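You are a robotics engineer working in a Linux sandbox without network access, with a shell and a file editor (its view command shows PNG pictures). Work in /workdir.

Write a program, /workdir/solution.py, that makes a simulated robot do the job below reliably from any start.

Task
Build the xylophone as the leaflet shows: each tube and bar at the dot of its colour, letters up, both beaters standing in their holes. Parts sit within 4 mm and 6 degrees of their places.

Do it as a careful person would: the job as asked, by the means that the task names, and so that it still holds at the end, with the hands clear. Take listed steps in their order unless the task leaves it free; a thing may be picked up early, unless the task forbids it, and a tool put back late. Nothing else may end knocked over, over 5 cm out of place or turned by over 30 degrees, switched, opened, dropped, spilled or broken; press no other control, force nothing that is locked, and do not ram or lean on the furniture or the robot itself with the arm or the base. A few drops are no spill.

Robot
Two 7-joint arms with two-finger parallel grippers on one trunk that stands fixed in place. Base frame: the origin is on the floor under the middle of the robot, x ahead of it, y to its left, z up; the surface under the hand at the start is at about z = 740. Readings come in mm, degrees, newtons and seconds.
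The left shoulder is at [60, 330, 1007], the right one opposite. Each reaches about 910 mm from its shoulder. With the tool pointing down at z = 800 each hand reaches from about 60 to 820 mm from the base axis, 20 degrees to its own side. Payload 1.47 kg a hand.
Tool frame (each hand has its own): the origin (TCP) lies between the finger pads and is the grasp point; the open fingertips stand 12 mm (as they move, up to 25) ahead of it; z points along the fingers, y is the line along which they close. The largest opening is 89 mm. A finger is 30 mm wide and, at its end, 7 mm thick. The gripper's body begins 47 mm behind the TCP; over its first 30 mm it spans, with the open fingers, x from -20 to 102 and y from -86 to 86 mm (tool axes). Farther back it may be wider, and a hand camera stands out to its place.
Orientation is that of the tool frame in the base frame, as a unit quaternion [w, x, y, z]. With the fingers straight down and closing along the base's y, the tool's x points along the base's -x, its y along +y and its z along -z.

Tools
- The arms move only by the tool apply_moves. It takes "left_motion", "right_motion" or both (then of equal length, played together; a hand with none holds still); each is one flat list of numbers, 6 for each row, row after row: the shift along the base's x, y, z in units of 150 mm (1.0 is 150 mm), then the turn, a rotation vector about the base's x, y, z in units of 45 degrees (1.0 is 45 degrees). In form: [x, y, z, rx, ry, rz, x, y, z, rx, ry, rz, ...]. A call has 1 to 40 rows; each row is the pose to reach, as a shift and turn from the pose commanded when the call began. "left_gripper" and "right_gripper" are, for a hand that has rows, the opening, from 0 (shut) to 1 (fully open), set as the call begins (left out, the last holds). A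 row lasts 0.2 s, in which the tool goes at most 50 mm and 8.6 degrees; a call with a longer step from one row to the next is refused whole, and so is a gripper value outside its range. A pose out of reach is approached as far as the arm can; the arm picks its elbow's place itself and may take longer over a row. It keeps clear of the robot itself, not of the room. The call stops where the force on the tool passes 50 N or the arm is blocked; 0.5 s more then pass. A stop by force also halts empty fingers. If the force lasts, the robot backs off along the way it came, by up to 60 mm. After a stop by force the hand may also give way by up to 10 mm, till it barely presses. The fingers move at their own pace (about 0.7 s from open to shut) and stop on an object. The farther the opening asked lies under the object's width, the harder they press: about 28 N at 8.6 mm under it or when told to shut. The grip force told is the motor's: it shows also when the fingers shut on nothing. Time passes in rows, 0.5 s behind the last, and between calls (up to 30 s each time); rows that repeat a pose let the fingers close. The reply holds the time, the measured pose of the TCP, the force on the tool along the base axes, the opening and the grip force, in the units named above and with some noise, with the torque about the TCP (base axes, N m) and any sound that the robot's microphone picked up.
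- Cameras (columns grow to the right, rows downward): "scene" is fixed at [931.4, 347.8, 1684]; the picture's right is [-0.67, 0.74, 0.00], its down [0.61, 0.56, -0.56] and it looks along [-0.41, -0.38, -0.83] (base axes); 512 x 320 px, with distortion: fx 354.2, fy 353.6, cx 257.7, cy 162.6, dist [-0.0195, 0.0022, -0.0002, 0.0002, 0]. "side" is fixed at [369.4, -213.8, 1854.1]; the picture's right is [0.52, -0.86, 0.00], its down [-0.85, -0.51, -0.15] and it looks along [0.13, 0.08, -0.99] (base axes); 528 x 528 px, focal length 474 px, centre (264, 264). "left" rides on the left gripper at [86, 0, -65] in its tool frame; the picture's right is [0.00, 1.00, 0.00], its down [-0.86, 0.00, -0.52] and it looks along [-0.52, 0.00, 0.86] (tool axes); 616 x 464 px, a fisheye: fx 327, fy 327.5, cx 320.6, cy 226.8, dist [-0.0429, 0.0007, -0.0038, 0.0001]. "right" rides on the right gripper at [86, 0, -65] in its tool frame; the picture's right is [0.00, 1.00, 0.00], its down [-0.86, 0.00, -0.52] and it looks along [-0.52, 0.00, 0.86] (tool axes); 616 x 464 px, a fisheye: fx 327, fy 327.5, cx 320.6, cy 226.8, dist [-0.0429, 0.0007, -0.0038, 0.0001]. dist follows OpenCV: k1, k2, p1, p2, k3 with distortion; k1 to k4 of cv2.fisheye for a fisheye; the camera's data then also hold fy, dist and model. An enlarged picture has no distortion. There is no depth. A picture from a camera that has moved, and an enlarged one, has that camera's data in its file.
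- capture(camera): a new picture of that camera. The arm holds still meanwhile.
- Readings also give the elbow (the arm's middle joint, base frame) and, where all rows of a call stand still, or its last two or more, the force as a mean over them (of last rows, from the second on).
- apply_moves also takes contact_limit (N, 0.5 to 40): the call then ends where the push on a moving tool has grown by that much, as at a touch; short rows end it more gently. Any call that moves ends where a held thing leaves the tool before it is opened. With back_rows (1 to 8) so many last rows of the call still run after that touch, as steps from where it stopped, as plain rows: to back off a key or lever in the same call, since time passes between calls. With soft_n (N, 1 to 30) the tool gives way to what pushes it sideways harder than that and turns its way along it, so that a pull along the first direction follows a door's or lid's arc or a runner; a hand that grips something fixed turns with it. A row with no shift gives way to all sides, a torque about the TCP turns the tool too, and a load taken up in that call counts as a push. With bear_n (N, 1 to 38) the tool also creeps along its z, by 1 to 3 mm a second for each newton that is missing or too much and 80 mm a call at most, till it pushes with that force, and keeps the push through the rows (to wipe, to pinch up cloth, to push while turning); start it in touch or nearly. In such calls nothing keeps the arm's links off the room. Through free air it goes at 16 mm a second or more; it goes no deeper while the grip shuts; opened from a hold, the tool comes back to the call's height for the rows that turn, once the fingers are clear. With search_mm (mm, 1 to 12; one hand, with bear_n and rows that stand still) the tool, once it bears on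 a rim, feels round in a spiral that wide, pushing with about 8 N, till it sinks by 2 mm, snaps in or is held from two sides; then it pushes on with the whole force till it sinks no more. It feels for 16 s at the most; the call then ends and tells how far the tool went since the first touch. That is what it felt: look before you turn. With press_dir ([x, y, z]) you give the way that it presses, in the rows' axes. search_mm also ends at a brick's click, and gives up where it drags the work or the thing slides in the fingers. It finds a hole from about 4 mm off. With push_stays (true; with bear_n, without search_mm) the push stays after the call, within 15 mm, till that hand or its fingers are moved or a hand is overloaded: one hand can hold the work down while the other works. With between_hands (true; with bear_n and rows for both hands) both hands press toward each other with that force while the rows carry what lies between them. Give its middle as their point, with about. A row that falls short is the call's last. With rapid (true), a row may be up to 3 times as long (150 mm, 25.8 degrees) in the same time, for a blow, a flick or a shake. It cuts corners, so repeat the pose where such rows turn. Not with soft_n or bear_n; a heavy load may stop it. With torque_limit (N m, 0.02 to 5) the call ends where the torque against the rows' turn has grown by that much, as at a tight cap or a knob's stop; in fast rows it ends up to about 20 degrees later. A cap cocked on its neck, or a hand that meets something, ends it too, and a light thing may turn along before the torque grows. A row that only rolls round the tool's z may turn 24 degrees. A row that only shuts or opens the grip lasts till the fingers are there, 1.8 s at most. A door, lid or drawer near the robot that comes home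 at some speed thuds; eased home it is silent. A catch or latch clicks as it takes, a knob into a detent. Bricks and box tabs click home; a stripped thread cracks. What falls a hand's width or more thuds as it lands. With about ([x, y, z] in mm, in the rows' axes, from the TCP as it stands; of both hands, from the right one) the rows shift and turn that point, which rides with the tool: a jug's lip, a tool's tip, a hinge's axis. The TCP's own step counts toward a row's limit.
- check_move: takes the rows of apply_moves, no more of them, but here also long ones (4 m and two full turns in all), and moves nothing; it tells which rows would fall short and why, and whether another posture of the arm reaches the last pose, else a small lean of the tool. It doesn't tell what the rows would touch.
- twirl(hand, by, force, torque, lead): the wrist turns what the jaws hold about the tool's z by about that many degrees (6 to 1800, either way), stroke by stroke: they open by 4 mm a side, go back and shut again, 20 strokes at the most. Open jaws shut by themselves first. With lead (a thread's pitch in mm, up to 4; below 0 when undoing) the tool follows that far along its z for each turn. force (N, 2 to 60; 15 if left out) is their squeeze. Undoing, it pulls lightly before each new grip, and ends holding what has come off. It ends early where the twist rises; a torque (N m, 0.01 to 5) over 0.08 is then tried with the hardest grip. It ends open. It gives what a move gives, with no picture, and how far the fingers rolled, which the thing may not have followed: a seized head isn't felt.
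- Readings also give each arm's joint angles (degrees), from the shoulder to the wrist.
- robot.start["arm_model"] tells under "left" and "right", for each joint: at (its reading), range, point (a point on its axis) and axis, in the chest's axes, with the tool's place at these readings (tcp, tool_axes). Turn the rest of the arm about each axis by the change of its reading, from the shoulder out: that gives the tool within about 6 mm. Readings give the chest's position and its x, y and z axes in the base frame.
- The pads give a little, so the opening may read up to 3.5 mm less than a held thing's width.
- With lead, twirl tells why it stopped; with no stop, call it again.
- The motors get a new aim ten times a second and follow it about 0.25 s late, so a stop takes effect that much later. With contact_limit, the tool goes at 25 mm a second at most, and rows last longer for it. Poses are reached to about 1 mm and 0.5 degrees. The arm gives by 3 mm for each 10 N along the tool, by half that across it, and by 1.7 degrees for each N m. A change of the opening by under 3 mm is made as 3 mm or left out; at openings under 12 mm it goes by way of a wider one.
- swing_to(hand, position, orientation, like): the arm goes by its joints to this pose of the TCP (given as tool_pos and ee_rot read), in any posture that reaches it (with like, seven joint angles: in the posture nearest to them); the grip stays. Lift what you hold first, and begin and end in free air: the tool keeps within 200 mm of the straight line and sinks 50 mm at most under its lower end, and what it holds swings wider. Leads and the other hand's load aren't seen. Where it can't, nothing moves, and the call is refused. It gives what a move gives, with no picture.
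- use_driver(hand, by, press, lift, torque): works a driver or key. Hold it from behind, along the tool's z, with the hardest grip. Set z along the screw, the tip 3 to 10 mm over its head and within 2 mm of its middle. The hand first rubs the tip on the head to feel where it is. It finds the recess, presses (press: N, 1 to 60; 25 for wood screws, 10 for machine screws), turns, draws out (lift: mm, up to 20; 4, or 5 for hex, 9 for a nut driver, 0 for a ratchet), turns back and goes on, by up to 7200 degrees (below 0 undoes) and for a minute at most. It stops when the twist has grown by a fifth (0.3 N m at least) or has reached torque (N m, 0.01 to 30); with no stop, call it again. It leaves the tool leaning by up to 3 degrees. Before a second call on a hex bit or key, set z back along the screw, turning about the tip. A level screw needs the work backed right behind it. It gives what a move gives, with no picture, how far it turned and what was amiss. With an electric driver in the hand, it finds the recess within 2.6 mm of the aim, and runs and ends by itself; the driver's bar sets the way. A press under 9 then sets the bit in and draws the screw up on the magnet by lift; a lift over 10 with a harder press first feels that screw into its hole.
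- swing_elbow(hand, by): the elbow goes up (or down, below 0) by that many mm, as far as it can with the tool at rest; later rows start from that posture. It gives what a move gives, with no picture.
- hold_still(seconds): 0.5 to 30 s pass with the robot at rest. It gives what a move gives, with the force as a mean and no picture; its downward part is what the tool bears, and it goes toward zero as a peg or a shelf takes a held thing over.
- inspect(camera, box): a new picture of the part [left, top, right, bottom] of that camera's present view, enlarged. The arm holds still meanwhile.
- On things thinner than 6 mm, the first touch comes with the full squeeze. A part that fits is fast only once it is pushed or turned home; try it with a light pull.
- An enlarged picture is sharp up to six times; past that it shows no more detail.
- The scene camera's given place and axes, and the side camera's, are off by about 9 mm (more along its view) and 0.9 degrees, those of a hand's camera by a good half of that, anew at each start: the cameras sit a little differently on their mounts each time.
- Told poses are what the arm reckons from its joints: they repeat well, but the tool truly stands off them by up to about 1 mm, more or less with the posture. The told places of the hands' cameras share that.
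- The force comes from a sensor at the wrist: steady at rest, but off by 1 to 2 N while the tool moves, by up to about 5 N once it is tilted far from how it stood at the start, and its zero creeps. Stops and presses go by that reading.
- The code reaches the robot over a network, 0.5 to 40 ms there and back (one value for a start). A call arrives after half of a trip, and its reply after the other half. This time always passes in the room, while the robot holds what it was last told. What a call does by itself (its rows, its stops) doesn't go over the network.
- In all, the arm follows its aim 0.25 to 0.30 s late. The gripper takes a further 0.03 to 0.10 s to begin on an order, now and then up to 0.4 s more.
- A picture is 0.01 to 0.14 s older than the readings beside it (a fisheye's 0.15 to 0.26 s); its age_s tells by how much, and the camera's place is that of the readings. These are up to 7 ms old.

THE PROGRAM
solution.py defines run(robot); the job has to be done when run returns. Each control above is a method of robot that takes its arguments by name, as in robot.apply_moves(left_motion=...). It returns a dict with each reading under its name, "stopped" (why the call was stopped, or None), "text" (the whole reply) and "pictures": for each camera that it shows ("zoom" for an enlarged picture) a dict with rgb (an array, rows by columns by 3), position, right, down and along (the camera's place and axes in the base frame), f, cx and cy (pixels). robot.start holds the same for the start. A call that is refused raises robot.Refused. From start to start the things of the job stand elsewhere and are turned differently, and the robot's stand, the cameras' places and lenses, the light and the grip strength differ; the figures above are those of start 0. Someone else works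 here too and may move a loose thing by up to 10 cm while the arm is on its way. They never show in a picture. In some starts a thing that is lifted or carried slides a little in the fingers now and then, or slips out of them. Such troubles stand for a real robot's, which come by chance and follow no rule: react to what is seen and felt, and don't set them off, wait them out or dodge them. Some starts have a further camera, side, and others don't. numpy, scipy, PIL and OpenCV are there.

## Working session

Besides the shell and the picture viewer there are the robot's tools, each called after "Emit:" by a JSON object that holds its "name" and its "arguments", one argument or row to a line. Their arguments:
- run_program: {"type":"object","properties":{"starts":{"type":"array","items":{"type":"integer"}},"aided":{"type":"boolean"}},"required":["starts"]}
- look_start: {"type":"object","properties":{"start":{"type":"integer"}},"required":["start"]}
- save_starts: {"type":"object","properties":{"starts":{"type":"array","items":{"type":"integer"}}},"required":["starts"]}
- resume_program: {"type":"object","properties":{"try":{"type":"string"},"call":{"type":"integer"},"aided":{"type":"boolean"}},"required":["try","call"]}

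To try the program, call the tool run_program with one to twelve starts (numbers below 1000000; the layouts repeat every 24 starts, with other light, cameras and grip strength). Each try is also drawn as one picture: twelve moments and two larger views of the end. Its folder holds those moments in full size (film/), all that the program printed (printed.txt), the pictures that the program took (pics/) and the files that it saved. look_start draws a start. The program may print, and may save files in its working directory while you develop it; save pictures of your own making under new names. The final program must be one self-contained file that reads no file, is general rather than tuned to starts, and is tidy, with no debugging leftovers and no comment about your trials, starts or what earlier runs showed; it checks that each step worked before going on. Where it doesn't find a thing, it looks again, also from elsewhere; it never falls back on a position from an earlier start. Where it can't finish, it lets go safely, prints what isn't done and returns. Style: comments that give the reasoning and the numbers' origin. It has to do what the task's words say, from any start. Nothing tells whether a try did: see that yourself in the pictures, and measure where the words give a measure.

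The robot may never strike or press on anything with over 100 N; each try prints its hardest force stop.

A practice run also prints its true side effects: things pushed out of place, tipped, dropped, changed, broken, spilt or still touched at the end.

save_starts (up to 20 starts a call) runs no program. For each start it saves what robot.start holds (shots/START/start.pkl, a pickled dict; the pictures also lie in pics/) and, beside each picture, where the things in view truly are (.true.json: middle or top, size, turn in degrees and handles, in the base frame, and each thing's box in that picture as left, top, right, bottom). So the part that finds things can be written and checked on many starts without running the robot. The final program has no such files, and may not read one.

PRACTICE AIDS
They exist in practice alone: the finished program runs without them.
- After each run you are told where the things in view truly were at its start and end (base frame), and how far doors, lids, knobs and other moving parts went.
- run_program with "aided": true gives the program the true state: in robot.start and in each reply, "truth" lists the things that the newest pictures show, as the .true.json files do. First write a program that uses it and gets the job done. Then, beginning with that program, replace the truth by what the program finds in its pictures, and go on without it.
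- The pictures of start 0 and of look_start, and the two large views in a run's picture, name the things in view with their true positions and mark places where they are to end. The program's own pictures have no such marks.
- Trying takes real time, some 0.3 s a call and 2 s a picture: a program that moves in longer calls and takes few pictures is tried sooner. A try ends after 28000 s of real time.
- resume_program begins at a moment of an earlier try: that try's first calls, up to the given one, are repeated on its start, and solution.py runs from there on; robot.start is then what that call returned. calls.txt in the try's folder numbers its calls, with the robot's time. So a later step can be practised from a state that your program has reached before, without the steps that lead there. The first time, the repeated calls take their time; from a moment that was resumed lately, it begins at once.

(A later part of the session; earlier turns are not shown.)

```bash
cd /workdir && cat src/e_arm.py src/f_plan.py
```

```text
# ---------------------------------------------------------------- the hand

CAMERA = np.array([86.0, 0.0, -65.0])       # in the tool's frame
SIGHT = np.array([-0.517, 0.0, 0.856])
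OPEN = 89.0


def fingertip(width):
    """How far the tips stand ahead of the TCP: they swing on 55 mm links, from 12 to 25 mm."""
    return np.sqrt(55.0 ** 2 - (width / 2 - 9) ** 2) - 30.0


def finger_solids(T, width):
    """Pad, backing plate, knuckle and outer link of both fingers, as seen from the side."""
    tip, inner = fingertip(width), width / 2
    solids = []
    for s in (1, -1):
        solids += [Solid(T, (-15, s * inner, tip - 38), (15, s * (inner + 7), tip)),
                   Solid(T, (-12, s * (inner + 7), tip - 40), (12, s * (inner + 13), tip - 7)),
                   Solid(T, (-18, s * (inner + 2), -47), (18, s * (inner + 20), tip - 38)),
                   Solid(T, (-14, s * (inner + 20), -75), (14, s * (inner + 43), tip - 50))]
    return solids


def body_solids(T):
    """The gripper's body, the camera on its bracket and the wrist."""
    return [Solid(T, (-22, -52, -77), (22, 52, -47)), Solid(T, (-46, -56, -160), (40, 56, -77)),
            Solid(T, (40, -25, -110), (104, 25, -47)), cylinder(T, 55, -300, -160)]


def tool_axes(azimuth, tilt, lean=0.0):
    """Fingers down, camera on the azimuth's side; the fingers then tilted toward that side
    (at 31 degrees the camera looks straight down) and leaned across it."""
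    return turn(Z, azimuth) @ turn(X, lean) @ turn(Y, -tilt) @ turn(X, 180)


@functools.lru_cache(None)
def hand_points(width):
    """Points all over the hand, in the tool's frame; closest on the fingers' ends."""
    fingers = finger_solids(np.eye(4), width)
    return np.vstack([*(solid.surface(step) for solid, step in zip(fingers, (4, 4, 9, 12) * 2)),
                      *(solid.surface(22) for solid in body_solids(np.eye(4)))])


def azimuth(T):
    return wrap(heading(T[:3, 1]) + 90)


def backed(T, distance):
    """The tool drawn upward along its pads, so that they don't brush what lies between them."""
    return pose(unit(Z - T[:3, 1] * T[2, 1]) * distance) @ T


class Setback(Exception):
    """A step didn't work out."""


class Arm:
    """One arm with its gripper and camera."""

    # From the arm model: the last joint lies 247 mm behind the TCP and 76 mm beside the wrist;
    # upper arm and forearm measure 298 and 351 mm, and their sum is the longest stretch.
    HAND, OFFSET, UPPER, FORE = 247.0, 76.0, 298.0, 351.0
    LONGEST = UPPER + FORE - 9

    def __init__(self, robot, readings, side):
        self.robot, self.readings, self.side = robot, readings, side
        chest = pose(readings["chest position"], np.transpose(readings["chest axes"]))
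        self.shoulder = apply(chest, readings["arm_model"][side]["point"][0])
        self.sign = np.sign(self.shoulder[1])
        self.home = pose((430, self.sign * 450, TABLE + 360)) @ tool_axes(0, 25)
        self.mount, self.white = np.zeros(6), None

    @property
    def tool(self):
        w, *xyz = self.readings[f"{self.side}_ee_rot"]
        return pose(self.readings[f"{self.side}_tool_pos"], Rotation.from_quat([*xyz, w]).as_matrix())

    @property
    def width(self):
        return self.readings[f"{self.side}_width"]

    @property
    def holds(self):
        """Whether shut fingers have something between them; a beater's shaft is the thinnest."""
        return self.width > 2.5

    def wrist(self, T):
        """Where the wrist is for that pose of the tool, counted from the shoulder."""
        axis = T[:3, 2]
        last = T[:3, 3] - self.HAND * axis - self.shoulder
        return last - self.OFFSET * unit(last - axis * (last @ axis))

    def twist(self, T):
        """About the last joint's angle, which ends at 175 degrees each way."""
        return wrap(azimuth(T) - heading(T[:3, 3] - self.HAND * T[:3, 2] - self.shoulder))

    def forearm(self, T):
        """The wrist's place and the direction from it to the elbow, which is taken to be up;
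        then the angles by which the hand is bent down and aside from the forearm's own axis."""
        wrist = self.wrist(T)
        stretch, out = norm(wrist), unit(wrist)
        cosine = min(1.0, (self.FORE ** 2 + stretch ** 2 - self.UPPER ** 2) / (2 * self.FORE * stretch))
        back = unit(Z - out * out[2]) * np.sqrt(1 - cosine ** 2) - out * cosine
        # That axis points 13 degrees lower than the line from the elbow.
        across = unit(np.cross(wrist, Z))
        under = np.cross(across, back) * np.cos(np.radians(13)) + back * np.sin(np.radians(13))
        return self.shoulder + wrist, back, *np.degrees(np.arcsin([under, across] @ T[:3, 2]))

    def strain(self, T):
        """0 for a pose that the arm takes easily, more near its limits, infinite beyond them."""
        if T[2, 2] > -0.2:
            return np.inf
        wrist, _, down, aside = self.forearm(T)
        stretch, twist = norm(wrist - self.shoulder), abs(self.twist(T))
        if not 190 < stretch < self.LONGEST or twist > 150:
            return np.inf
        # With the hand in line with the forearm or above it, the wrist flips and loses reach.
        bend = np.hypot(down, aside) if down > 0 else abs(aside) + down / 2
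        return (2 * ramp(stretch, 590, self.LONGEST) ** 2 + ramp(twist, 20, 150)
                + 8 * ramp(bend, 38, 5) ** 2)

    def flips(self, A, B):
        """Whether the hand passes above the forearm's line on its way from A to B."""
        (down_a, aside_a), (down_b, aside_b) = (self.forearm(T)[2:] for T in (A, B))
        return aside_a * aside_b < 0 and down_a + down_b < 30

    def room(self, poses, width, solids):
        """The least distance, up to 30, of the hand at these poses and of the arm from the solids."""
        T = poses[0]
        wrist, back, down, aside = self.forearm(T)
        wrists = [wrist]
        if down < 10 - abs(aside) / 4:      # flipped, it hangs below the last joint
            wrists.append(T[:3, 3] - self.HAND * T[:3, 2] - self.OFFSET * unit(Z - T[:3, 2] * T[2, 2]))
        hand = np.vstack([apply(P, hand_points(round(width))) for P in poses])
        # The forearm is 55 mm in radius, and the wrist's housing stands out by 80.
        return min(clearance(hand, solids, 30), clearance(wrist + np.outer([70, 140], back), solids) - 55,
                   clearance(np.array(wrists), solids, 112) - 82)

    def within_reach(self, T):
        """T, drawn toward the shoulder as far as it takes."""
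        for _ in range(60):
            if norm(self.wrist(T)) < self.LONGEST:
                break
            T = pose(5 * unit((self.shoulder - T[:3, 3]) * [1, 1, 0])) @ T
        return T

    def viewpoint(self, target, bearing, tilt, distance):
        """The tool's pose that aims the camera at the target; bearing 0 is from the shoulder."""
        axes = tool_axes(heading(target - self.shoulder) + bearing, tilt)
        return self.within_reach(pose(target - apply(axes, CAMERA + SIGHT * distance)) @ axes)

    def between(self, A, B, step):
        """Rows of poses from A to B. The tool's axis takes the shortest way, and the roll about
        it the way that stays within the last joint's range."""
        shift = B[:3, 3] - A[:3, 3]
        swing = unit(np.cross(A[:3, 2], B[:3, 2])) * angle(A[:3, 2], B[:3, 2])
        expected = self.twist(A) - self.twist(B)
        roll = expected + wrap(heading((inv(turn(swing, 1) @ A) @ B)[:2, 0]) - expected)
        n = int(max(norm(shift) / step, np.hypot(norm(swing), roll) / min(7.5, step / 2))) + 1
        return [nudge(A, np.r_[shift, swing] * t) @ turn(Z, roll * t) for t in np.arange(1, n + 1) / n]

    def call(self, name, **arguments):
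        try:
            reply = getattr(self.robot, name)(**arguments)
        except self.robot.Refused as refusal:
            raise Setback(f"the robot refused: {refusal}") from refusal
        self.readings.update(reply)
        return reply["stopped"] and reply["stopped"].split(";")[0]

    def play(self, start, path, opening=None, **options):
        rows = [gap(start, T) / [150, 150, 150, 45, 45, 45] for T in path]
        if opening is not None:
            options[f"{self.side}_gripper"] = min(1.0, float(opening) / OPEN)
        return self.call("apply_moves", **{f"{self.side}_motion": np.ravel(rows).tolist()}, **options)

    def move(self, *waypoints, step=40.0, **options):
        """Goes straight from pose to pose. Returns why it was stopped, or None."""
        path = [self.tool]
        for goal in waypoints:
            if norm(gap(path[-1], goal)) > 0.01 or len(path) == 1:
                path += self.between(path[-1], goal, step)
        path.append(path[-1])       # the arm and its pictures lag by a row
        for i in range(0, len(path) - 1, 22):       # 22 rows stay below half a turn
            stopped = self.play(path[i], path[i + 1:i + 23], **options)
            if stopped:
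                return stopped
        return None

    def set_fingers(self, opening):
        """Three rows leave the fingers time for a late start."""
        self.play(self.tool, [self.tool] * 3, opening)

    def swing(self, T):
        """Goes by the joints into the posture with the elbow up and the wrist bent down."""
        x, y, z, w = Rotation.from_matrix(T[:3, :3]).as_quat().tolist()
        like = [-self.sign * heading(self.wrist(T)), 0, 0, 100, 0, 90, self.sign * self.twist(T)]
        try:
            return self.call("swing_to", hand=self.side, position=T[:3, 3].tolist(),
                             orientation=[w, x, y, z], like=[float(joint) for joint in like])
        except Setback:
            return self.move(T)

    def look(self):
        picture = self.robot.capture(camera=self.side)["pictures"][self.side]
        if self.white is None:
            self.white = white_of(picture["rgb"])
        own = finger_solids(self.tool, self.width) + body_solids(self.tool)[:1]
        return View(picture, self.mount, self.white, own)

    def enlarge(self, view, point):
        """What lies round the point in the view just taken, 3.3 times as large."""
        half, size = 92, np.array(view.rgb.shape[1::-1])
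        middle = np.clip(view.project(point), half, size - half).astype(int)
        reply = self.robot.inspect(camera=self.side, box=np.r_[middle - half, middle + half].tolist())
        return View(reply["pictures"]["zoom"], self.mount, self.white, view.screens)


# ---------------------------------------------------------------- choosing a grip

HOVER = 60.0        # above the grip: the fingers are clear and the camera is close
SLACKEN = 6.0       # the fingers open by this much to let go; bars lie only 14 mm apart
MIDDLE = np.array([600.0, 0.0, DECK])       # of the part of the table that the hands can serve

# The tool's pose at the part and the fingers' opening on the way there. Then either a grip (with
# the puts on the table, if it can't go to its place directly) or the shift by which it is dragged.
Plan = namedtuple("Plan", "cost arm tool opening grip stands drag", defaults=(None, None, None))
# The part's pose when it is down, and how far above that it may be, or is to be, let go.
Put = namedtuple("Put", "cost goal drop")


def cheapest(options, examine, bound=np.inf):
    """Examines (least possible cost, option) pairs in turn till none can beat the best."""
    best = None
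    for least, option in sorted(options, key=lambda pair: pair[0]):
        if least >= bound:
            break
        result = examine(least, option, bound)
        if result and result.cost < bound:
            best, bound = result, result.cost
    return best


def effort(arm, start, T, lift):
    """The arm's strain at T and above it. Turning costs a little, so that a choice is kept."""
    strain = arm.strain(T)
    if strain == np.inf:
        return strain
    return max(strain, arm.strain(raised(T, lift))) + norm(gap(start, T)[3:]) / 150


def reluctance(part, T):
    """What has failed once would likely fail again."""
    return 7 * sum(norm(gap(T, missed)) < 20 for missed in part.missed)


def best_pick(arm, part, grip, solids, bound):
    def examine(cost, option, _):
        T, wider = option
        if arm.room([T], grip.span, solids) < 0.5:
            return None
        if wider and clearance(part.points(raised(T @ grip.T, 5)), solids) < 3:
            return None
        for margin in (16, 8):
            opening = min(grip.span + wider + margin, OPEN)
            free = arm.room([backed(T, d) for d in (0, 18, 40, 80)], opening, solids)
            if free > 1.5:
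                cost += 2 * ramp(free, 6, 1.5) + ramp(margin, 16, 8) + reluctance(part, T)
                return Plan(cost, arm, T, opening, grip)
        return None

    options = []
    for spin, skew in itertools.product(part.spins, [s for s in part.skews if abs(s) / 6 < bound]):
        T = part.T @ turn(Z, spin) @ inv(grip.T)
        if skew:
            pivot = pose(apply(T, (-8 * np.sign(T[2, 0]), 0, 18)))      # where the pads meet it
            T = pivot @ turn(Z, skew) @ inv(pivot) @ T
        options.append((abs(skew) / 6 + effort(arm, arm.tool, T, part.lift), (T, 0.75 * abs(skew))))
    return cheapest(options, examine, bound)


def best_put(arm, start, part, grip, puts, solids, bound=np.inf):
    """The best of the puts, spun as suits the arm and let go as low as the hand has room for."""
    def examine(cost, put, _):
        for drop in np.arange(0, put.drop + 0.1, 2):
            T = raised(put.goal, drop) @ inv(grip.T)
            if all(arm.room([backed(T, d)], grip.span + SLACKEN, solids) > 1.5 for d in (0, 12, 30, 60)):
                cost += drop / 5 + 4 * arm.flips(start, T) + reluctance(part, put.goal @ inv(grip.T))
                return Put(cost, put.goal, drop)
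        return None

    options = []
    for spin in part.spins:
        spun = turn(Z, spin)
        hand = spun @ inv(grip.T)
        options += [(put.cost + effort(arm, start, put.goal @ hand, part.travel + 10),
                     put._replace(goal=put.goal @ spun)) for put in puts if put.cost < bound]
    return cheapest(options, examine, bound)


def best_drag(arm, part, solids):
    """A way to draw the part into the open, with the shut fingers' tips pressed on its top."""
    points = part.points(part.T)
    middle = points.mean(0)
    axis = np.linalg.svd(points - middle, full_matrices=False)[2][0]
    along, extent = heading(axis), (points - middle) @ axis
    # What it rests on is not in its way.
    beside = [s for s in solids if s.high[2] > points[:, 2].min() + 6]

    def gaps(shift):
        return clearance((points + shift)[:, None], beside, 50)

    def examine(cost, option, _):
        T, shift = option
        if arm.strain(pose(shift) @ T) < np.inf and arm.room([pose(shift * t) @ T for t in (0.3, 0.6, 1)], 0, solids) > 2:
            return Plan(cost, arm, T, 14, drag=shift)
        return None

    shifts = []
    for yaw, distance in itertools.product(along + np.arange(0, 360, 22.5), (20, 48, 90)):
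        shift = turn(Z, yaw)[:3, 0] * distance
        if all(gaps(shift * t).min() > min(0, gaps(0).min()) - 2 for t in np.linspace(0.2, 1, 5)):
            outlying = norm(np.maximum(np.abs(middle + shift - MIDDLE)[:2] - (140, 400), 0))
            again = sum(norm(middle + shift - spot) < 30 for spot in part.stood)
            shifts.append(((50 - gaps(shift).mean()) / 2 + outlying / 5 + distance / 20 + 10 * again, shift))
    options = []
    for yaw, tilt, lean in itertools.product(along + np.arange(0, 360, 30), (0, 31, 50, -20), (0, 22, -22, 40, -40)):
        axes = tool_axes(yaw, tilt, lean)
        hand = apply(axes, hand_points(0))
        tip = hand[hand[:, 2] < hand[:, 2].min() + 1].mean(0)
        for extra, at in zip((2, 0, 2), np.linspace(extent.min() + 12, extent.max() - 12, 3)):
            T = pose(np.r_[(middle + at * axis)[:2], points[np.abs(extent - at) < 8, 2].max()] - tip) @ axes
            least = extra + abs(tilt) / 60 + abs(lean) / 20 + effort(arm, arm.tool, T, HOVER)
            if least < np.inf and arm.room([T], 0, solids) > 2 and arm.room([backed(T, HOVER)], 14, solids) > 2:
                options += [(least + reluctance(part, T) + cost, (T, shift)) for cost, shift in shifts]
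    return cheapest(options, examine)
```

```bash
cd /workdir && cat src/g_scene.py
```

```text
# ---------------------------------------------------------------- where things are

SURE = 0.8          # true fits mostly get marks above this
FAIR = 0.72         # look-alikes stay below this
LIKELY = 0.6        # worth a closer look
# Where parts may be set down: well inside the table's edges and before the leaflet.
CELL = 4.0
CELLS = grid(np.arange(460, 690, CELL), np.arange(-400, 401, CELL), [TABLE]).reshape(-1, 201, 3)


def table(top):
    return Solid(np.eye(4), (0, -900, 0), (1200, 900, top))


class Scene:
    """Keeps track of the frame and the parts, and takes the hands round them."""

    def __init__(self, robot):
        readings = dict(robot.start)
        self.left, self.right = Arm(robot, readings, "left"), Arm(robot, readings, "right")
        self.frame = Frame()
        self.tubes, self.bars = [Tube(i) for i in range(6)], [Bar(i) for i in range(6)]
        self.beaters = [Beater(0), Beater(1)]
        self.parts = [*self.tubes, *self.bars, *self.beaters]
        self.block = []                         # the wooden block in which the beaters come
        self.even = np.zeros(CELLS.shape[:2])   # how far round each cell no edge was seen
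        self.arm = None                         # the one that is away from home

    def solids(self, without=None):
        solids = [] if self.frame.T is None else self.frame.solids(self.frame.T)
        for part in self.parts:
            if part is not without and part.T is not None:
                solids += part.solids(part.T)
        return solids + self.block

    def obstacles(self, part):
        """Also the table, as high as the boards on it (5 mm) unless the part lies lower."""
        lowest = TABLE + 5 if part.T is None else part.points(part.T)[:, 2].min()
        return [*self.solids(part), table(np.clip(lowest, TABLE, TABLE + 5))]

    # ------------------------------------------------------------ getting about

    def go(self, *waypoints, **options):
        stopped = self.arm.move(*waypoints, **options)
        if stopped:
            raise Setback(f"the {self.arm.side} arm was stopped: {stopped}")

    def carry(self, goal, load=()):
        """Takes hand and load to the goal, no higher than keeps them 15 mm clear on the way."""
        arm = self.arm
        points = np.vstack([hand_points(round(arm.width))[::3], *(solid.surface(8) for solid in load)])
        solids = [*self.solids(), table(TABLE + 25)]        # for low things that aren't known
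        way = [arm.tool, *arm.between(arm.tool, goal, 16)]
        heights = []
        for T in way:
            clear = (h for h in range(0, 300, 8) if clearance(apply(T, points) + Z * h, solids, 20) > 15)
            heights.append(T[2, 3] + next(clear, 300))
        # Rise a step early and sink a step late, and don't dip between two obstacles.
        heights = maximum_filter1d(heights, 3)
        heights = np.minimum(np.maximum.accumulate(heights), np.maximum.accumulate(heights[::-1])[::-1])
        self.go(*(arm.within_reach(raised(T, z - T[2, 3])) for T, z in zip(way, heights)), goal, step=24)

    def travel(self, arm, goal, opening):
        """Takes an empty hand to the goal: on a long way up, across by the joints, and down."""
        if self.arm not in (None, arm):
            self.park()
        self.arm = arm
        if norm(gap(arm.tool, goal)) < 70:
            self.carry(goal)
            if abs(arm.width - opening) > 10:
                arm.set_fingers(opening)
            return
        # A swing may sink by 50 mm. Nothing stands higher than the beaters, wherever they are.
        top = max([TABLE + 180, *(p.T[2, 3] for p in self.beaters if p.T is not None)]) + 75
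        up, over = (arm.within_reach(raised(T, max(0, top - apply(T, hand_points(OPEN))[:, 2].min())))
                    for T in (arm.tool, goal))
        if norm(gap(arm.tool, up)) > 5:
            self.go(up)
        if arm.swing(over):
            raise Setback(f"the {arm.side} arm was stopped on its way")
        self.go(goal, opening=opening)

    def park(self):
        if self.arm:
            self.travel(self.arm, self.arm.home, OPEN)
            self.arm = None

    def look_at(self, target, distance, tilt=31, bearing=0, arm=None):
        """A picture from that far, or from higher where the hand has no room."""
        if arm is None:
            near = self.left if target[1] > 0 else self.right
            arm = self.arm if self.arm and target[1] * self.arm.sign > -100 else near
        T = arm.viewpoint(np.asarray(target, float), bearing * arm.sign, tilt, distance)
        while arm.room([T], OPEN, self.solids()) < 25:
            T = arm.within_reach(raised(T, 15))
        self.travel(arm, T, OPEN)
        return arm.look()

    # ------------------------------------------------------------ the frame

    def fit_frame(self, view, guess, screens=()):
        slack = [10, 10, 10, 1.5, 1.5, 4]       # enough for a camera not yet calibrated
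        for reach in (8, 3):
            built_in = [s for part in self.parts if part.seated for s in part.solids(guess @ part.place)]
            fit = Fit(view, self.frame, guess, slack, reach, [*screens, *built_in])
            guess = fit.T
        return fit

    def spot_frame(self, view, screens=()):
        """The frame's fit, wherever it stands in the picture; None if it isn't there."""
        layers = self.frame.template([bar.slot for bar in self.bars if bar.seated])
        fits = [self.fit_frame(view, pose((x, y, DECK)) @ turn(Z, yaw + half), screens)
                for _, x, y, yaw in scan(view, layers, MIDDLE, 280, np.arange(0, 360, 4), 4, 6)
                for half in (0, 180)]
        best = max(fits, key=lambda fit: fit.support * ramp(fit.count, 0, 100))
        return best if best.support > 0.77 and best.count > 80 else None

    def set_frame(self, T):
        self.frame.T = T
        for part in self.parts:
            if part.seated:
                part.T = T @ part.place

    def find_frame(self, arm):
        for x, y, height in ((590, 120, 380), (540, 20, 320), (680, 40, 340), (600, 250, 340)):
            fit = self.spot_frame(self.look_at((x, y * arm.sign, DECK), height, arm=arm))
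            if fit:
                return self.set_frame(fit.T)
        raise Setback("the frame wasn't found")

    def review_frame(self):
        if not self.follow_frame(self.look_at(self.frame.T[:3, 3], 280)):
            self.find_frame(self.arm)

    def calibrate_camera(self, arm):
        """The frame is seen from all round; what is left over is the camera's mount error."""
        for _ in range(3):
            if self.frame.T is None:
                self.find_frame(arm)
            fits = []
            # Only views off its middle tell the camera's roll from the frame's turn.
            for x, y, bearing, tilt in ((0, 130, 70, 31), (0, 0, -40, 52), (0, -80, -70, 31),
                                        (-100, 0, 0, 31), (0, 0, 0, 15)):
                view = self.look_at(self.frame.T[:3, 3] + (x, y * arm.sign, 0), 260, tilt, bearing, arm)
                fit = self.fit_frame(view, self.frame.T)
                if fit.support < 0.77:
                    fit = self.spot_frame(view)
                if fit:
                    fits.append(fit)
                    self.frame.T = fit.T
            if len(fits) >= 4:
                mount, T, misfit = calibrate(fits)
                if misfit < 5:
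                    arm.mount = mount
                    return self.set_frame(T)
            self.frame.T = None
        raise Setback(f"the {arm.side} camera couldn't be calibrated")

    def follow_frame(self, view, screens=()):
        """Measures the frame anew. Returns False if it is seen not to be where it was."""
        screens = [*screens, *(s for p in self.parts if p.T is not None for s in p.solids(p.T))]
        level = pose((*self.frame.T[:2, 3], DECK)) @ turn(Z, heading(self.frame.T[:3, 0]))
        fit = Fit(view, self.frame, level, [2, 2, 0.5, 0.1, 0.1, 1], 3, screens)
        if fit.support < SURE:
            wider = Fit(view, self.frame, level, [8, 8, 0.5, 0.1, 0.1, 3], 8, screens)
            fit = wider if wider.support > max(fit.support + 0.1, FAIR) else fit
        if fit.count > 60 and fit.support > 0.6:
            self.set_frame(fit.T)
        return fit.count <= 60 or fit.support > 0.6

    # ------------------------------------------------------------ the parts

    def spot(self, view, part, centre, radius, rests, mistaken=()):
        """The part's best sighting in the picture, as (mark, pose)."""
        screens = self.solids(part)
        twins = [solid for other in self.parts if other is not part and other.stuff == part.stuff
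                 and other.T is not None for solid in other.solids(other.T)]
        found = [(0.0, None)]

        def possible(T):
            """Not inside the frame, and not the other part of its colour, seen nearer than it is."""
            beyond = 2 * apply(T, part.outline(T)[0]) - view.eye
            return (screens[0].distance(T[:3, 3]) > 0 and hidden(view.eye, beyond, twins, 2).mean() < 0.5
                    and all(norm(apply(T, part.middle) - wrong) > 15 for wrong in mistaken))

        for order, rest in enumerate(rests):
            found += [(mark - 0.03 * (order > 0), T) for mark, T in
                      part.sightings(view, rest, centre, radius, screens) if possible(T)]
            found.sort(key=lambda sighting: -sighting[0])
            if found[0][0] > SURE + 0.05:
                return found[0]
        better = [part.shake(view, *sighting, screens) for sighting in found[:4] if sighting[0] > 0.35]
        return max([found[0], *(s for s in better if possible(s[1]))], key=lambda sighting: sighting[0])

    def note_even_spots(self, view):
        seen = view.sees(CELLS.reshape(-1, 3), self.solids()[:1]).reshape(self.even.shape)
        even = seen & (view.sample("uneven", view.project(CELLS)) < 0.5)
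        self.even = np.maximum(self.even, CELL * cv2.distanceTransform(np.uint8(even), cv2.DIST_L2, 5))

    def survey(self, arm, parts, spots):
        """Looks straight down on the spots and keeps the best sighting of each part."""
        marks = dict.fromkeys(parts, LIKELY)
        for x, y in spots:
            view = self.look_at((x, y, TABLE), 370, arm=arm)
            self.note_even_spots(view)
            for part in parts:
                if marks[part] < SURE + 0.1:
                    mark, T = self.spot(view, part, view.eye, 290, part.rests()[:2])
                    if mark > marks[part]:
                        marks[part], part.T = mark, T

    def note_block(self):
        """It is 160 by 50 by 45 mm, with the beaters 80 mm apart along its middle."""
        if all(beater.T is not None for beater in self.beaters):
            a, b = (apply(beater.T, beater.leads[0]) for beater in self.beaters)
            if abs(norm(b - a) - 80) < 15:
                T = pose((*(a + b)[:2] / 2, TABLE)) @ turn(Z, heading(b - a))
                self.block = [Solid(T, (-82, -27, 0), (82, 27, 45))]

    def search(self, part):
        """Looks for the part all over the table, beginning where it was last."""
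        spots = sorted(grid([500, 700], [-380, -190, 0, 190, 380]), key=lambda s: norm(s - part.last_seen))
        mistaken = []
        for x, y in [part.last_seen, *spots]:
            view = self.look_at((x, y, TABLE), 370)
            self.note_even_spots(view)
            for _ in range(2):
                mark, T = self.spot(view, part, view.eye, 250, part.rests() + part.odd_rests(), mistaken)
                if mark < LIKELY:
                    break
                # A look-alike doesn't hold up when it is seen nearer and from another side.
                part.T = T
                if self.look_closely(self.look_at(part.points(T).mean(0), 220, 40), part) > FAIR:
                    return
                mistaken.append(apply(T, part.middle))
                part.T = None
        raise Setback("it wasn't found")

    def look_closely(self, view, wanted):
        """Measures the wanted part and its neighbours anew, and returns the wanted one's mark."""
        centre = apply(wanted.T, wanted.middle)
        for part in [p for p in self.parts if p is not wanted and not p.seated] + [wanted]:
            mark, T, rests, screens = 0.0, None, part.rests(), self.solids(part)
            if part.T is not None:
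                middle = apply(part.T, part.middle)
                if part is not wanted and (norm(middle - centre) > 170
                                           or part.in_sight(view, part.T, screens) < 0.7):
                    continue
                mark, T = part.shake(view, *part.judge(view, part.T, screens), screens)
                rests.insert(0, pose(-middle * [1, 1, 0]) @ part.T)
            if mark < SURE:
                again = self.spot(view, part, centre if T is None else middle, 130, rests)
                if again[0] > mark + 0.05:
                    mark, T = again
            if mark > (LIKELY if part is wanted else SURE):
                part.T = T
            elif part.T is not None and (part is wanted or mark < 0.35):
                part.lose(middle)
        if mark > LIKELY and norm((wanted.T - self.frame.T @ wanted.place)[:3, 3]) < 10:
            self.check(view, wanted)
        return mark

    def check(self, view, part):
        """Notes whether the part is seen to sit in its place."""
        self.follow_frame(view)
        place = self.frame.T @ part.place
        part.seated, T = part.sits(view, place, self.solids(part))
        part.T = place if part.seated else T
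```

```bash
cd /workdir && cat src/h_job.py; cat dev_tail.py; cat lg.sh
```

```text
# ---------------------------------------------------------------- the job

ATTEMPTS = 24       # for each part; a fall may cost three to four
TOUCH = 5           # N; the force reading is off by up to 2 N while the tool moves


class Job(Scene):
    """Takes the parts to their places one by one."""

    def __init__(self, robot):
        super().__init__(robot)
        self.grip = None        # how the hand at work holds its part
        self.trust = 0.0        # the support of the fit which told that

    # ------------------------------------------------------------ planning

    def places(self, part):
        """Puts in its place, where it may be let go once it is 8 mm in."""
        return [Put(cost, self.frame.T @ part.place @ lean, min(30, part.travel - 8))
                for cost, lean in part.leeway]

    def stands(self, arm, part):
        """Puts on even, open spots of the table, turned so that the next grip comes easily."""
        solids, puts = self.solids(part), []
        here = arm.tool[:3, 3] if part.T is None else part.T[:3, 3]
        costs = (6 * ramp(self.even, 30, 12) + norm(CELLS - here, axis=2) / 150
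                 + 6 * ramp(clearance(CELLS[:, :, None] + Z * 20, solids, 130), 130, 30))
        for spot in part.stood:
            costs += 6 * (norm(CELLS - spot, axis=2) < 70)
        for _ in range(6):
            best = np.unravel_index(costs.argmin(), costs.shape)
            spot, facing = CELLS[best], heading(arm.shoulder - CELLS[best])
            for cost, attitude in part.stands:
                rest = part.resting(attitude, TABLE + 5)
                for yaw in part.yaws(rest, 30):
                    T = pose(spot * [1, 1, 0]) @ turn(Z, yaw) @ rest
                    points = part.points(T)
                    free = clearance(points, solids)
                    if free > 12 and (np.abs(points - MIDDLE)[:, :2] < (190, 460)).all():
                        askew = abs(abs(wrap(yaw - facing)) - 70) / 30 * (rest[2, 2] < 0.1)
                        puts.append(Put(costs[best] + cost + askew + 4 * ramp(free, 60, 12), T, 12))
            costs[norm(CELLS - spot, axis=2) < 70] = np.inf
        return puts

    def plan(self, part):
        """Directly to its place if one grip serves at both ends. Else it is set down for a new
        grip, and if there is no room for any grip, it is dragged."""
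        solids, at_put = self.obstacles(part), [*self.solids(part), table(TABLE + 5)]
        arms = [self.left, self.right][::1 if part.T[1, 3] > -60 else -1]

        def examine(cost, option, bound):
            arm, grip, puts = option
            pick = best_pick(arm, part, grip, solids, bound - cost)
            put = pick and best_put(arm, pick.tool, part, grip, puts, at_put, bound - cost - pick.cost)
            return put and pick._replace(cost=cost + pick.cost + put.cost,
                                         stands=None if puts is places else puts)

        # To line a part up, the camera has to look down on it.
        grips, places = part.grips(), self.places(part)
        sighted = [g for g in grips if angle(apply(inv(g.T), CAMERA) - part.leads.mean(0), Z) < 50]
        plan = cheapest([(grip.cost + 6 * (arm is arms[1]), (arm, grip, places))
                         for arm in arms for grip in sighted], examine)
        for arm in arms:
            if plan is None:
                stands = self.stands(arm, part)
                plan = cheapest([(grip.cost, (arm, grip, stands)) for grip in grips], examine)
        if plan is None and part.points(part.T)[:, 2].min() < DECK - 60:        # never on the frame
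            plan = best_drag(arms[0], part, solids) or best_drag(arms[1], part, solids)
        if plan is None:
            raise Setback("no hand has room and reach to take it")
        return plan

    # ------------------------------------------------------------ taking a part

    def approach(self, part):
        """Brings a hand over the part and returns the plan, or None if the part is in its place.

        The part may be moved while the arm is on its way, so the last look comes last.
        """
        seen_from = None
        for attempt in range(8):
            if part.T is None:
                self.search(part)
            if part.seated:
                return None
            plan, before = self.plan(part), apply(part.T, part.middle)
            hover = plan.arm.within_reach(backed(plan.tool, HOVER))
            if seen_from is not None and plan.arm is self.arm and norm(gap(seen_from, hover)) < 18:
                return plan
            self.travel(plan.arm, hover, plan.opening)
            self.look_closely(self.arm.look(), part)
            seen_from = None if part.T is None else hover
            if part.T is None:
                part.missed.append(plan.tool)
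            # In a tight spot each look may favour another grip, and one of them has to be tried.
            elif attempt > 2 and not part.seated and norm(apply(part.T, part.middle) - before) < 6:
                return plan._replace(tool=pose(apply(part.T, part.middle) - before) @ plan.tool)
        raise Setback("it couldn't be seen clearly")

    def pick(self, part, plan):
        arm = self.arm
        part.missed.append(plan.tool)
        touched = arm.move(backed(plan.tool, 40), plan.tool, step=5, opening=plan.opening,
                           contact_limit=TOUCH + 1)
        if norm(gap(arm.tool, plan.tool)[:3]) > 4:
            raise Setback("the fingers met something on the way down")
        if touched:         # the tips come forward as they shut
            self.go(raised(arm.tool, 2))
        arm.set_fingers(0)
        # Taken askew, it may only turn once it is lifted.
        if not arm.holds or not -8 < arm.width - plan.grip.span < max(8, plan.opening - plan.grip.span - 16):
            raise Setback(f"the fingers shut to {arm.width:.0f} mm, not {plan.grip.span:.0f}")
        # The fingers centre the part between them.
        astray = (inv(arm.tool) @ plan.tool @ plan.grip.T - plan.grip.T)[:3, 3]
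        self.grip, self.trust = plan.grip._replace(T=pose(astray * [1, 0, 1]) @ plan.grip.T), 0.0
        part.missed.pop()
        part.lose(part.T[:3, 3])
        self.go(raised(arm.tool, part.lift), step=15)

    def drag(self, part, plan):
        """The pads hold better than the table, so the part comes along under the fingertips."""
        arm = self.arm
        arm.set_fingers(0)
        self.go(backed(plan.tool, 14))
        # Something low may be in its way, so this drag isn't to be tried twice.
        part.stood += [apply(part.T, part.middle) + plan.drag * t for t in (0, 1)]
        if not arm.move(raised(plan.tool, -14), step=2, contact_limit=TOUCH):
            raise Setback("the fingertips didn't meet it")
        self.go(pose(plan.drag) @ arm.tool, step=5, bear_n=6, press_dir=[0, 0, -1])
        part.T = pose(plan.drag) @ part.T
        self.go(backed(arm.tool, HOVER))

    # ------------------------------------------------------------ with the part in hand

    def refit(self, view, shape, play, slides):
        """The shape's fit where the held part was or, if that is poor, where it may have slid to."""
        tool = self.arm.tool

        def fit(guess, slack=play):
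            return Fit(view, shape, tool @ guess, slack, 3, axes=tool[:3, :3])

        # Without clear signs, as with a tube's floor in the shade, it is taken not to have turned.
        best, unturned = fit(self.grip.T), fit(self.grip.T, [*play[:3], 0.25, 0.25, 0.25])
        if unturned.support > best.support - 0.02:
            best = unturned
        if best.support < SURE:
            other = max((fit(nudge(self.grip.T, slide)) for slide in slides), key=lambda f: f.support)
            if other.support > best.support + 0.08:
                best = other
        return best if best.support > 0.55 else None

    def measure_grip(self, view, part):
        """Where the part is in the fingers now. It can only slide and turn between the pads."""
        shape, turns = (part.ball, [0]) if part in self.beaters else (part, np.arange(-30, 31, 5))
        slides = grid(np.arange(-12, 13, 6), [0], [-5, 0, 5, 10], [0], turns, [0])
        fit = self.refit(view, shape, part.play, slides)
        if fit is None:
            raise Setback("it isn't seen well in the fingers")
        # A small change that is seen less clearly comes from edges behind the part.
        held = inv(self.arm.tool) @ fit.T
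        if fit.support > self.trust - 0.03 or norm(gap(self.grip.T, held)) > 2.5:
            self.grip, self.trust = self.grip._replace(T=held), fit.support

    def measure_tip(self, view, beater):
        """A beater's tip and its socket are a mere 9 pixels wide, so the picture is enlarged."""
        close = self.arm.enlarge(view, apply(self.arm.tool @ self.grip.T, beater.leads[0]))
        fit = self.refit(close, beater.tip, [0.01, 0.01, 0.01, 1, 2, 1],
                         grid([0], [0], [0], [0], np.arange(-24, 24.1, 1.5), [0]))
        if fit:
            self.grip = self.grip._replace(T=inv(self.arm.tool) @ fit.T)
        socket = self.frame.T @ pose(Frame.SOCKETS[beater.slot])
        shaft = cylinder(self.arm.tool @ self.grip.T, 2, -beater.length, 0)
        fit = Fit(close, self.frame.socket, socket, [4, 4, 0.01, 1, 1, 1], 6, [shaft])
        if fit.support > 0.65:
            self.set_frame(pose(gap(socket, fit.T)[:3]) @ self.frame.T)

    def steer(self, goal, **options):
        """Takes the held part straight to that pose. Returns whether it touched something."""
        T = goal @ inv(self.grip.T)
        stopped = self.arm.move(T, **options)
        if not self.arm.holds:
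            raise Setback("it slipped out of the fingers")
        if not stopped and norm(gap(self.arm.tool, T)[:3]) > 5:
            raise Setback("the arm doesn't reach there")
        return bool(stopped)

    def choose_put(self, part, puts):
        put = best_put(self.arm, self.arm.tool, part, self.grip, puts, self.obstacles(part))
        if put is None:
            raise Setback("it can't be put there as it is held")
        return put

    def hover(self, part, put, offset):
        """Carries the part to so far from the put and measures it there."""
        T = put.goal @ inv(self.grip.T)
        over = self.arm.within_reach(pose(offset) @ T)
        self.carry(over, part.solids(self.grip.T))
        if not self.arm.holds:
            raise Setback("it slipped out of the fingers")
        if norm(gap(self.arm.tool, over)[:3]) > 5:
            part.missed.append(T)
            raise Setback("the arm doesn't reach there")
        view = self.arm.look()
        self.measure_grip(view, part)
        return view

    def line_up(self, part, offset):
        """Holds the part so far from where it enters, and measures it and the frame in one
        picture. Returns the put."""
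        put = self.choose_put(part, self.places(part))
        for _ in range(4):
            shift = self.frame.T[:3, :3] @ (offset + Z * part.travel)
            view = self.hover(part, put, shift)
            if not self.follow_frame(view, part.solids(self.arm.tool @ self.grip.T)):
                self.go(self.arm.within_reach(raised(self.arm.tool, 130)))
                fit = self.spot_frame(self.arm.look(), part.solids(self.arm.tool @ self.grip.T))
                if fit is None:
                    raise Setback("the frame isn't seen where it was")
                self.set_frame(fit.T)
            elif part in self.beaters:
                self.measure_tip(view, part)
            put = self.choose_put(part, self.places(part))
            if norm(gap(self.arm.tool @ self.grip.T, pose(shift) @ put.goal)) < 4 + offset[2] / 3:
                break
        return put

    def insert(self, part):
        """Tries gently to enter, each time where the hole most likely is after the misses so far.

        The arm lands up to 0.5 mm off its aim, which is most of the clearance. A miss may turn
        the part in the fingers, so it is measured anew each time.
        """
        spots = grid(np.arange(-6, 6.1, 0.5), np.arange(-6, 6.1, 0.5), [0]) * part.clearance
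        odds = None
        for _ in range(12):
            self.line_up(part, part.lookout)
            put = self.line_up(part, Z * 10)
            if odds is None:    # if it has turned between the pads unseen, it is far off along them
                off, across = norm(spots, axis=1) / part.clearance, spots @ self.arm.tool[:3, 1] / part.clearance
                odds = np.exp(-(off / 2) ** 2) + 0.4 * np.exp(-(off / 6) ** 2 - across ** 2)
            entry = raised(put.goal, part.travel)
            aim = pose(spots[odds.argmax()]) @ entry
            self.steer(raised(aim, 7))
            self.steer(raised(aim, 4))
            if not self.steer(raised(aim, -8), step=1.5, contact_limit=TOUCH):
                # On from where it went in. Should it bind, it slides home once it is let go.
                T = self.arm.tool @ self.grip.T
                self.steer(raised(T, put.goal[2, 3] + put.drop - T[2, 3]), step=4, contact_limit=TOUCH + 1)
                self.let_go(part)
                self.check(self.arm.look(), part)
                if not part.seated:
                    raise Setback("it isn't seen in its place")
                return
            tried = (apply(self.arm.tool @ self.grip.T, part.leads) - apply(entry, part.leads)).mean(0)
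            odds *= 0.5 + ramp(norm((spots - tried)[:, :2], axis=1) / part.clearance, 0.5, 1.5)
            self.trust = 0.0
            self.steer(raised(aim, 20))
        raise Setback("it doesn't go in")

    def set_down(self, part, stands):
        """Sets the held part on the table, or as gently as can be right where it is."""
        try:
            self.hover(part, self.choose_put(part, stands), Z * 45)
            goal = self.choose_put(part, stands).goal
            self.carry(raised(goal, 15) @ inv(self.grip.T), part.solids(self.grip.T))
        except Setback:
            if not self.arm.holds:
                raise
        T = self.arm.tool @ self.grip.T
        self.steer(raised(T, TABLE - 6 - part.points(T)[:, 2].min()), step=3, contact_limit=TOUCH)
        self.let_go(part)
        part.stood.append(apply(part.T, part.middle))

    def let_go(self, part):
        arm = self.arm
        part.T, self.grip = arm.tool @ self.grip.T, None
        arm.set_fingers(max(arm.width + SLACKEN + 1, 14))       # the opening reads a little low in a hold
        self.go(backed(arm.tool, 28), step=10)
        self.go(arm.within_reach(backed(arm.tool, 30)))

    def recover(self, part):
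        """After a setback: leaves the hand empty and in free air."""
        arm = self.arm
        if self.grip and arm.holds:
            with contextlib.suppress(Setback):
                return self.set_down(part, self.stands(arm, part))
        if self.grip:
            part.lose((arm.tool @ self.grip.T)[:3, 3])
            self.grip = None
        if arm:
            arm.set_fingers(max(arm.width + SLACKEN, 36))
            arm.move(arm.within_reach(backed(arm.tool, HOVER)))

    # ------------------------------------------------------------ the whole

    def install(self, part):
        """Works on the part till it is seen in its place, or three approaches in a row fail."""
        fruitless, upset = 0, False
        for _ in range(ATTEMPTS):
            if part.seated or fruitless == 3:
                return
            fruitless += 1
            try:
                if upset:
                    self.review_frame()
                    upset = False
                plan = self.approach(part)
                fruitless = 0
                if plan is None:
                    return
                if plan.grip is None:
                    self.drag(part, plan)
                    continue
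                self.pick(part, plan)
                if plan.stands:
                    self.set_down(part, plan.stands)
                else:
                    self.insert(part)
            except Setback as setback:
                print(f"{part.name}: {setback}")
                self.recover(part)
                upset = True

    def inspect(self):
        """A last look at all that shows from above; the tubes were checked before they were covered."""
        self.review_frame()
        for parts in (self.bars[:3], self.bars[3:], self.beaters):
            view = self.look_at(apply(self.frame.T, np.mean([p.place[:3, 3] for p in parts], 0)), 230, 20)
            for part in parts:
                if part.seated:
                    self.check(view, part)

    def build(self):
        for arm in (self.left, self.right):
            arm.swing(arm.home)
        self.calibrate_camera(self.right)
        self.survey(self.right, self.bars, ((540, -300), (720, -300)))
        self.calibrate_camera(self.left)
        self.survey(self.left, self.tubes + self.beaters, ((500, 170), (500, 360), (690, 280)))
        self.note_block()
        for _ in range(2):
            for part in self.parts:
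                if part not in self.bars or self.tubes[part.slot].seated:      # a bar covers its hole
                    self.install(part)
            self.inspect()
            if all(part.seated for part in self.parts):
                break


def run(robot):
    job = Job(robot)
    for step in (job.build, job.park):
        try:
            step()
        except Setback as setback:
            print(setback)
    missing = [part.name for part in job.parts if not part.seated]
    print("Not in place: " + ", ".join(missing) if missing else "The xylophone is built.")


# ======================================================== development tracing
import pickle, time as _time, traceback, builtins
_L=[]; _V=[]; _F=[]; _J=[None]
def _n(*a):
    _L.append(' '.join(str(x) for x in a))
def _r(v,k=1): return '['+' '.join('%g'%(x+0) for x in np.round(np.asarray(v,float),k))+']'
def _wrap(cls,name,after=None,before=None):
    f=getattr(cls,name)
    def g(self,*a,**k):
        if before: before(self,*a,**k)
        r=f(self,*a,**k)
        if after: after(self,r,*a,**k)
        return r
    setattr(cls,name,g)
_calls=[0]
def _call(s,r,name,**k):
    _calls[0]+=1; R=s.readings
    _n(f"  #{_calls[0]} {s.side[0]} {name[:5]} n{len(k.get(s.side+'_motion',[]))//6}",{a:(round(b,2) if isinstance(b,float) else b) for a,b in k.items() if 'motion' not in a and a not in('position','orientation','like','hand')} or '',R[s.side+'_tool_pos'],'F',R[s.side+'_wrist_force'],'w',s.width,'q',[int(x) for x in R[s.side+'_joint angles']],'t',R['time_s'],r or '')
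    if 'short' in R['text'] or 'thud' in R['text']: _n('   TEXT',[l for l in R['text'].split('\n') if 'short' in l or 'thud' in l])
_wrap(Arm,'call',_call)
class _Tap:
    def __init__(s,robot): s._r=robot; s.start=robot.start; s.Refused=robot.Refused; s.truth=None
    def __getattr__(s,k): return getattr(s._r,k)
    def capture(s,**k):
        r=s._r.capture(**k); _calls[0]+=1; s.truth=r.get('truth'); s.pic={a:b for a,b in r['pictures'][k['camera']].items() if a!='rgb'}; return r
    def inspect(s,**k):
        r=s._r.inspect(**k); _calls[0]+=1; s.pic={a:b for a,b in r['pictures']['zoom'].items() if a!='rgb'}; return r
def _look(s,v,*a):
    v.id=len(_V); _V.append(dict(side=s.side,pic=s.robot.pic,mount=s.mount,white=s.white,tool=s.tool,width=s.width,truth=s.robot.truth,call=_calls[0],frame=_J[0].frame.T,even=_J[0].even.astype(np.uint8),block=[(b.T,b.half) for b in _J[0].block],parts=[(p.T,p.seated) for p in _J[0].parts],grip=getattr(_J[0],'grip',None) and tuple(_J[0].grip)))
    _n(f"  #{_calls[0]} VIEW {v.id}")
_wrap(Arm,'look',_look); _wrap(Arm,'enlarge',_look)
def _fit(s,r,view,shape,guess,*a,**k):
    _F.append((view.id,getattr(shape,'name','frame') if not isinstance(shape,Shape) else shape.edges.__name__.split('_')[0],s.T,s.support,s.count))
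_wrap(Fit,'__init__',_fit)
def _tr(part,T):
    t=_V[-1]['truth']
    if not t or T is None: return ''
    name=part.name.replace('tube','resonator') if 'beater' not in part.name else 'xylophone beater'
    c=apply(T,part.middle if 'beater' not in part.name else (0,0,-80.5)); q=[x for x in t if x['name']==name]
    if not q: return 'truth?'
    q=min(q,key=lambda x:norm(c-x['centre'])); return f"err{_r(c-q['centre'],0)} tilt{angle(T[:3,2],Z):.0f}/{q['tilt']}"
_wrap(Scene,'calibrate_camera',lambda s,r,arm:_n('CAL',arm.side,_r(arm.mount,2),'frame',_r(s.frame.T[:3,3]),round(heading(s.frame.T[:3,0]),1)))
_wrap(Scene,'spot',lambda s,r,v,part,c,rad,rests,*a,**k:_n(' SPOT' if len(rests)>6 else ' spot','v%d'%v.id,part.name,round(r[0],2),r[1] is not None and _r(r[1][:3,3],0),_tr(part,r[1])))
_wrap(Scene,'look_closely',lambda s,r,v,part:_n(' close','v%d'%v.id,round(r,2),part.T is not None and _r(part.T[:3,3],0),_tr(part,part.T)))
_old=[None,None]
_wrap(Scene,'follow_frame',lambda s,r,*a:_n(' frame',r,round(_F[-1][3],2),_F[-1][4],_r(gap(_old[0],s.frame.T),2)),lambda s,*a:_old.__setitem__(0,s.frame.T))
def _gd(T): return f"az{azimuth(T):.0f} tilt{np.degrees(np.arctan2(T[2,0],-T[2,2])):.0f} lean{np.degrees(np.arcsin(T[2,1])):.0f}"
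_wrap(Job,'pick',None,lambda s,part,r:_n(' PICK',round(r.cost,1),r.arm.side[0],_gd(r.tool),'open',round(r.opening),'STAGE' if r.stands else 'direct'))
_wrap(Job,'drag',None,lambda s,part,r:_n(' DRAG',round(r.cost,1),r.arm.side[0],_gd(r.tool),_r(r.drag,0)))
def _bs(v,part): 
    f=[f for f in _F if f[0]==v.id and f[1] in (part.name,'ball')]; return f"{f[0][3]:.2f}/{f[0][4]}"+(f" best{max(x[3] for x in f):.2f}" if len(f)>1 else '') if f else '-'
_wrap(Job,'measure_grip',lambda s,r,v,part:_n(' grip','v%d'%v.id,_bs(v,part),_r(gap(_old[0],s.grip.T)),_tr(part,s.arm.tool@s.grip.T)),lambda s,*a:_old.__setitem__(0,s.grip.T))
_wrap(Job,'steer',lambda s,r,*a,**k:k.get('step')==1.5 and _n(' peck','MISS' if r else 'in',_gd(s.arm.tool)))
_wrap(Job,'measure_tip',lambda s,r,v,part:_n(' tip','v%d'%(len(_V)-1),_r(gap(_old[0],s.grip.T)),'sup %.2f'%max(f[3] for f in _F if f[0]==len(_V)-1 and f[1]=='tip'),'socket %.2f'%_F[-1][3],_r(gap(_old[1],s.frame.T)[:2]),_tr(part,s.arm.tool@s.grip.T)),lambda s,*a:_old.__setitem__(slice(0,2),[s.grip.T,s.frame.T]))
_wrap(Job,'let_go',lambda s,r,part:_n(' let go',_r(part.T[:3,3],0),'tilt',round(angle(part.T[:3,2],Z))))
_wrap(Scene,'check',lambda s,r,v,part:_n(' CHECK' if part.seated else ' CHECK-NO','v%d'%v.id,part.name,round(_F[-1][3],2),_r(gap(s.frame.T@part.place,_F[-1][2])),_tr(part,_F[-1][2])))
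_wrap(Job,'install',None,lambda s,part:part.seated or _n('INSTALL',part.name,'call',_calls[0],'cpu',round(_time.process_time())))
_wrap(Job,'__init__',lambda s,r,*a:_J.__setitem__(0,s))
_wrap(Setback,'__init__',lambda s,r,*a:_n('SETBACK #%d'%_calls[0],*a))
def inject(chance,seed,most=2):
    """development only: lets the part fall somewhere on the way"""
    rng=np.random.default_rng(seed); go=Scene.go; carry=Scene.carry; state={'on':False}; count={}
    def carry2(s,goal,load=()):
        key=sum(p.seated for p in s.parts)
        state['on']=bool(load) and norm(gap(s.arm.tool,goal)[:3])>90 and count.get(key,0)<most and rng.random()<chance
        count[key]=count.get(key,0)+state['on']
        carry(s,goal,load)
    def go2(s,*w,**k):
        if not state['on']: return go(s,*w,**k)
        state['on']=False; i=int(rng.integers(1,len(w))); go(s,*w[:i],**k); s.arm.move(*w[i:i+3],opening=s.arm.width+10,**k); s.arm.set_fingers(0)
        _n('INJECT at',_r(s.arm.tool[:3,3],0)); raise Setback('injected drop')
    Scene.carry=carry2; Scene.go=go2
_run=run
def run(robot):
    try: DEV(_Tap(robot)) if 'DEV' in globals() else _run(_Tap(robot))
    except Exception: _n(traceback.format_exc()); print(traceback.format_exc()[-700:])
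    _n('END call',_calls[0],'cpu',round(_time.process_time()))
    open('log.txt','w').write('\n'.join(_L)+'\n'); pickle.dump((_V,_F),open('log.pkl','wb'))
#!/bin/bash
# lg.sh run [pattern] : condensed log
for d in /workdir/runs/$1; do echo "== $d"; grep -v "^  #" $d/log.txt | grep -v "^ spot\|astray\|^ frame True" | sed 's/np.float64//g' | cut -c1-${2:-150}; done
```

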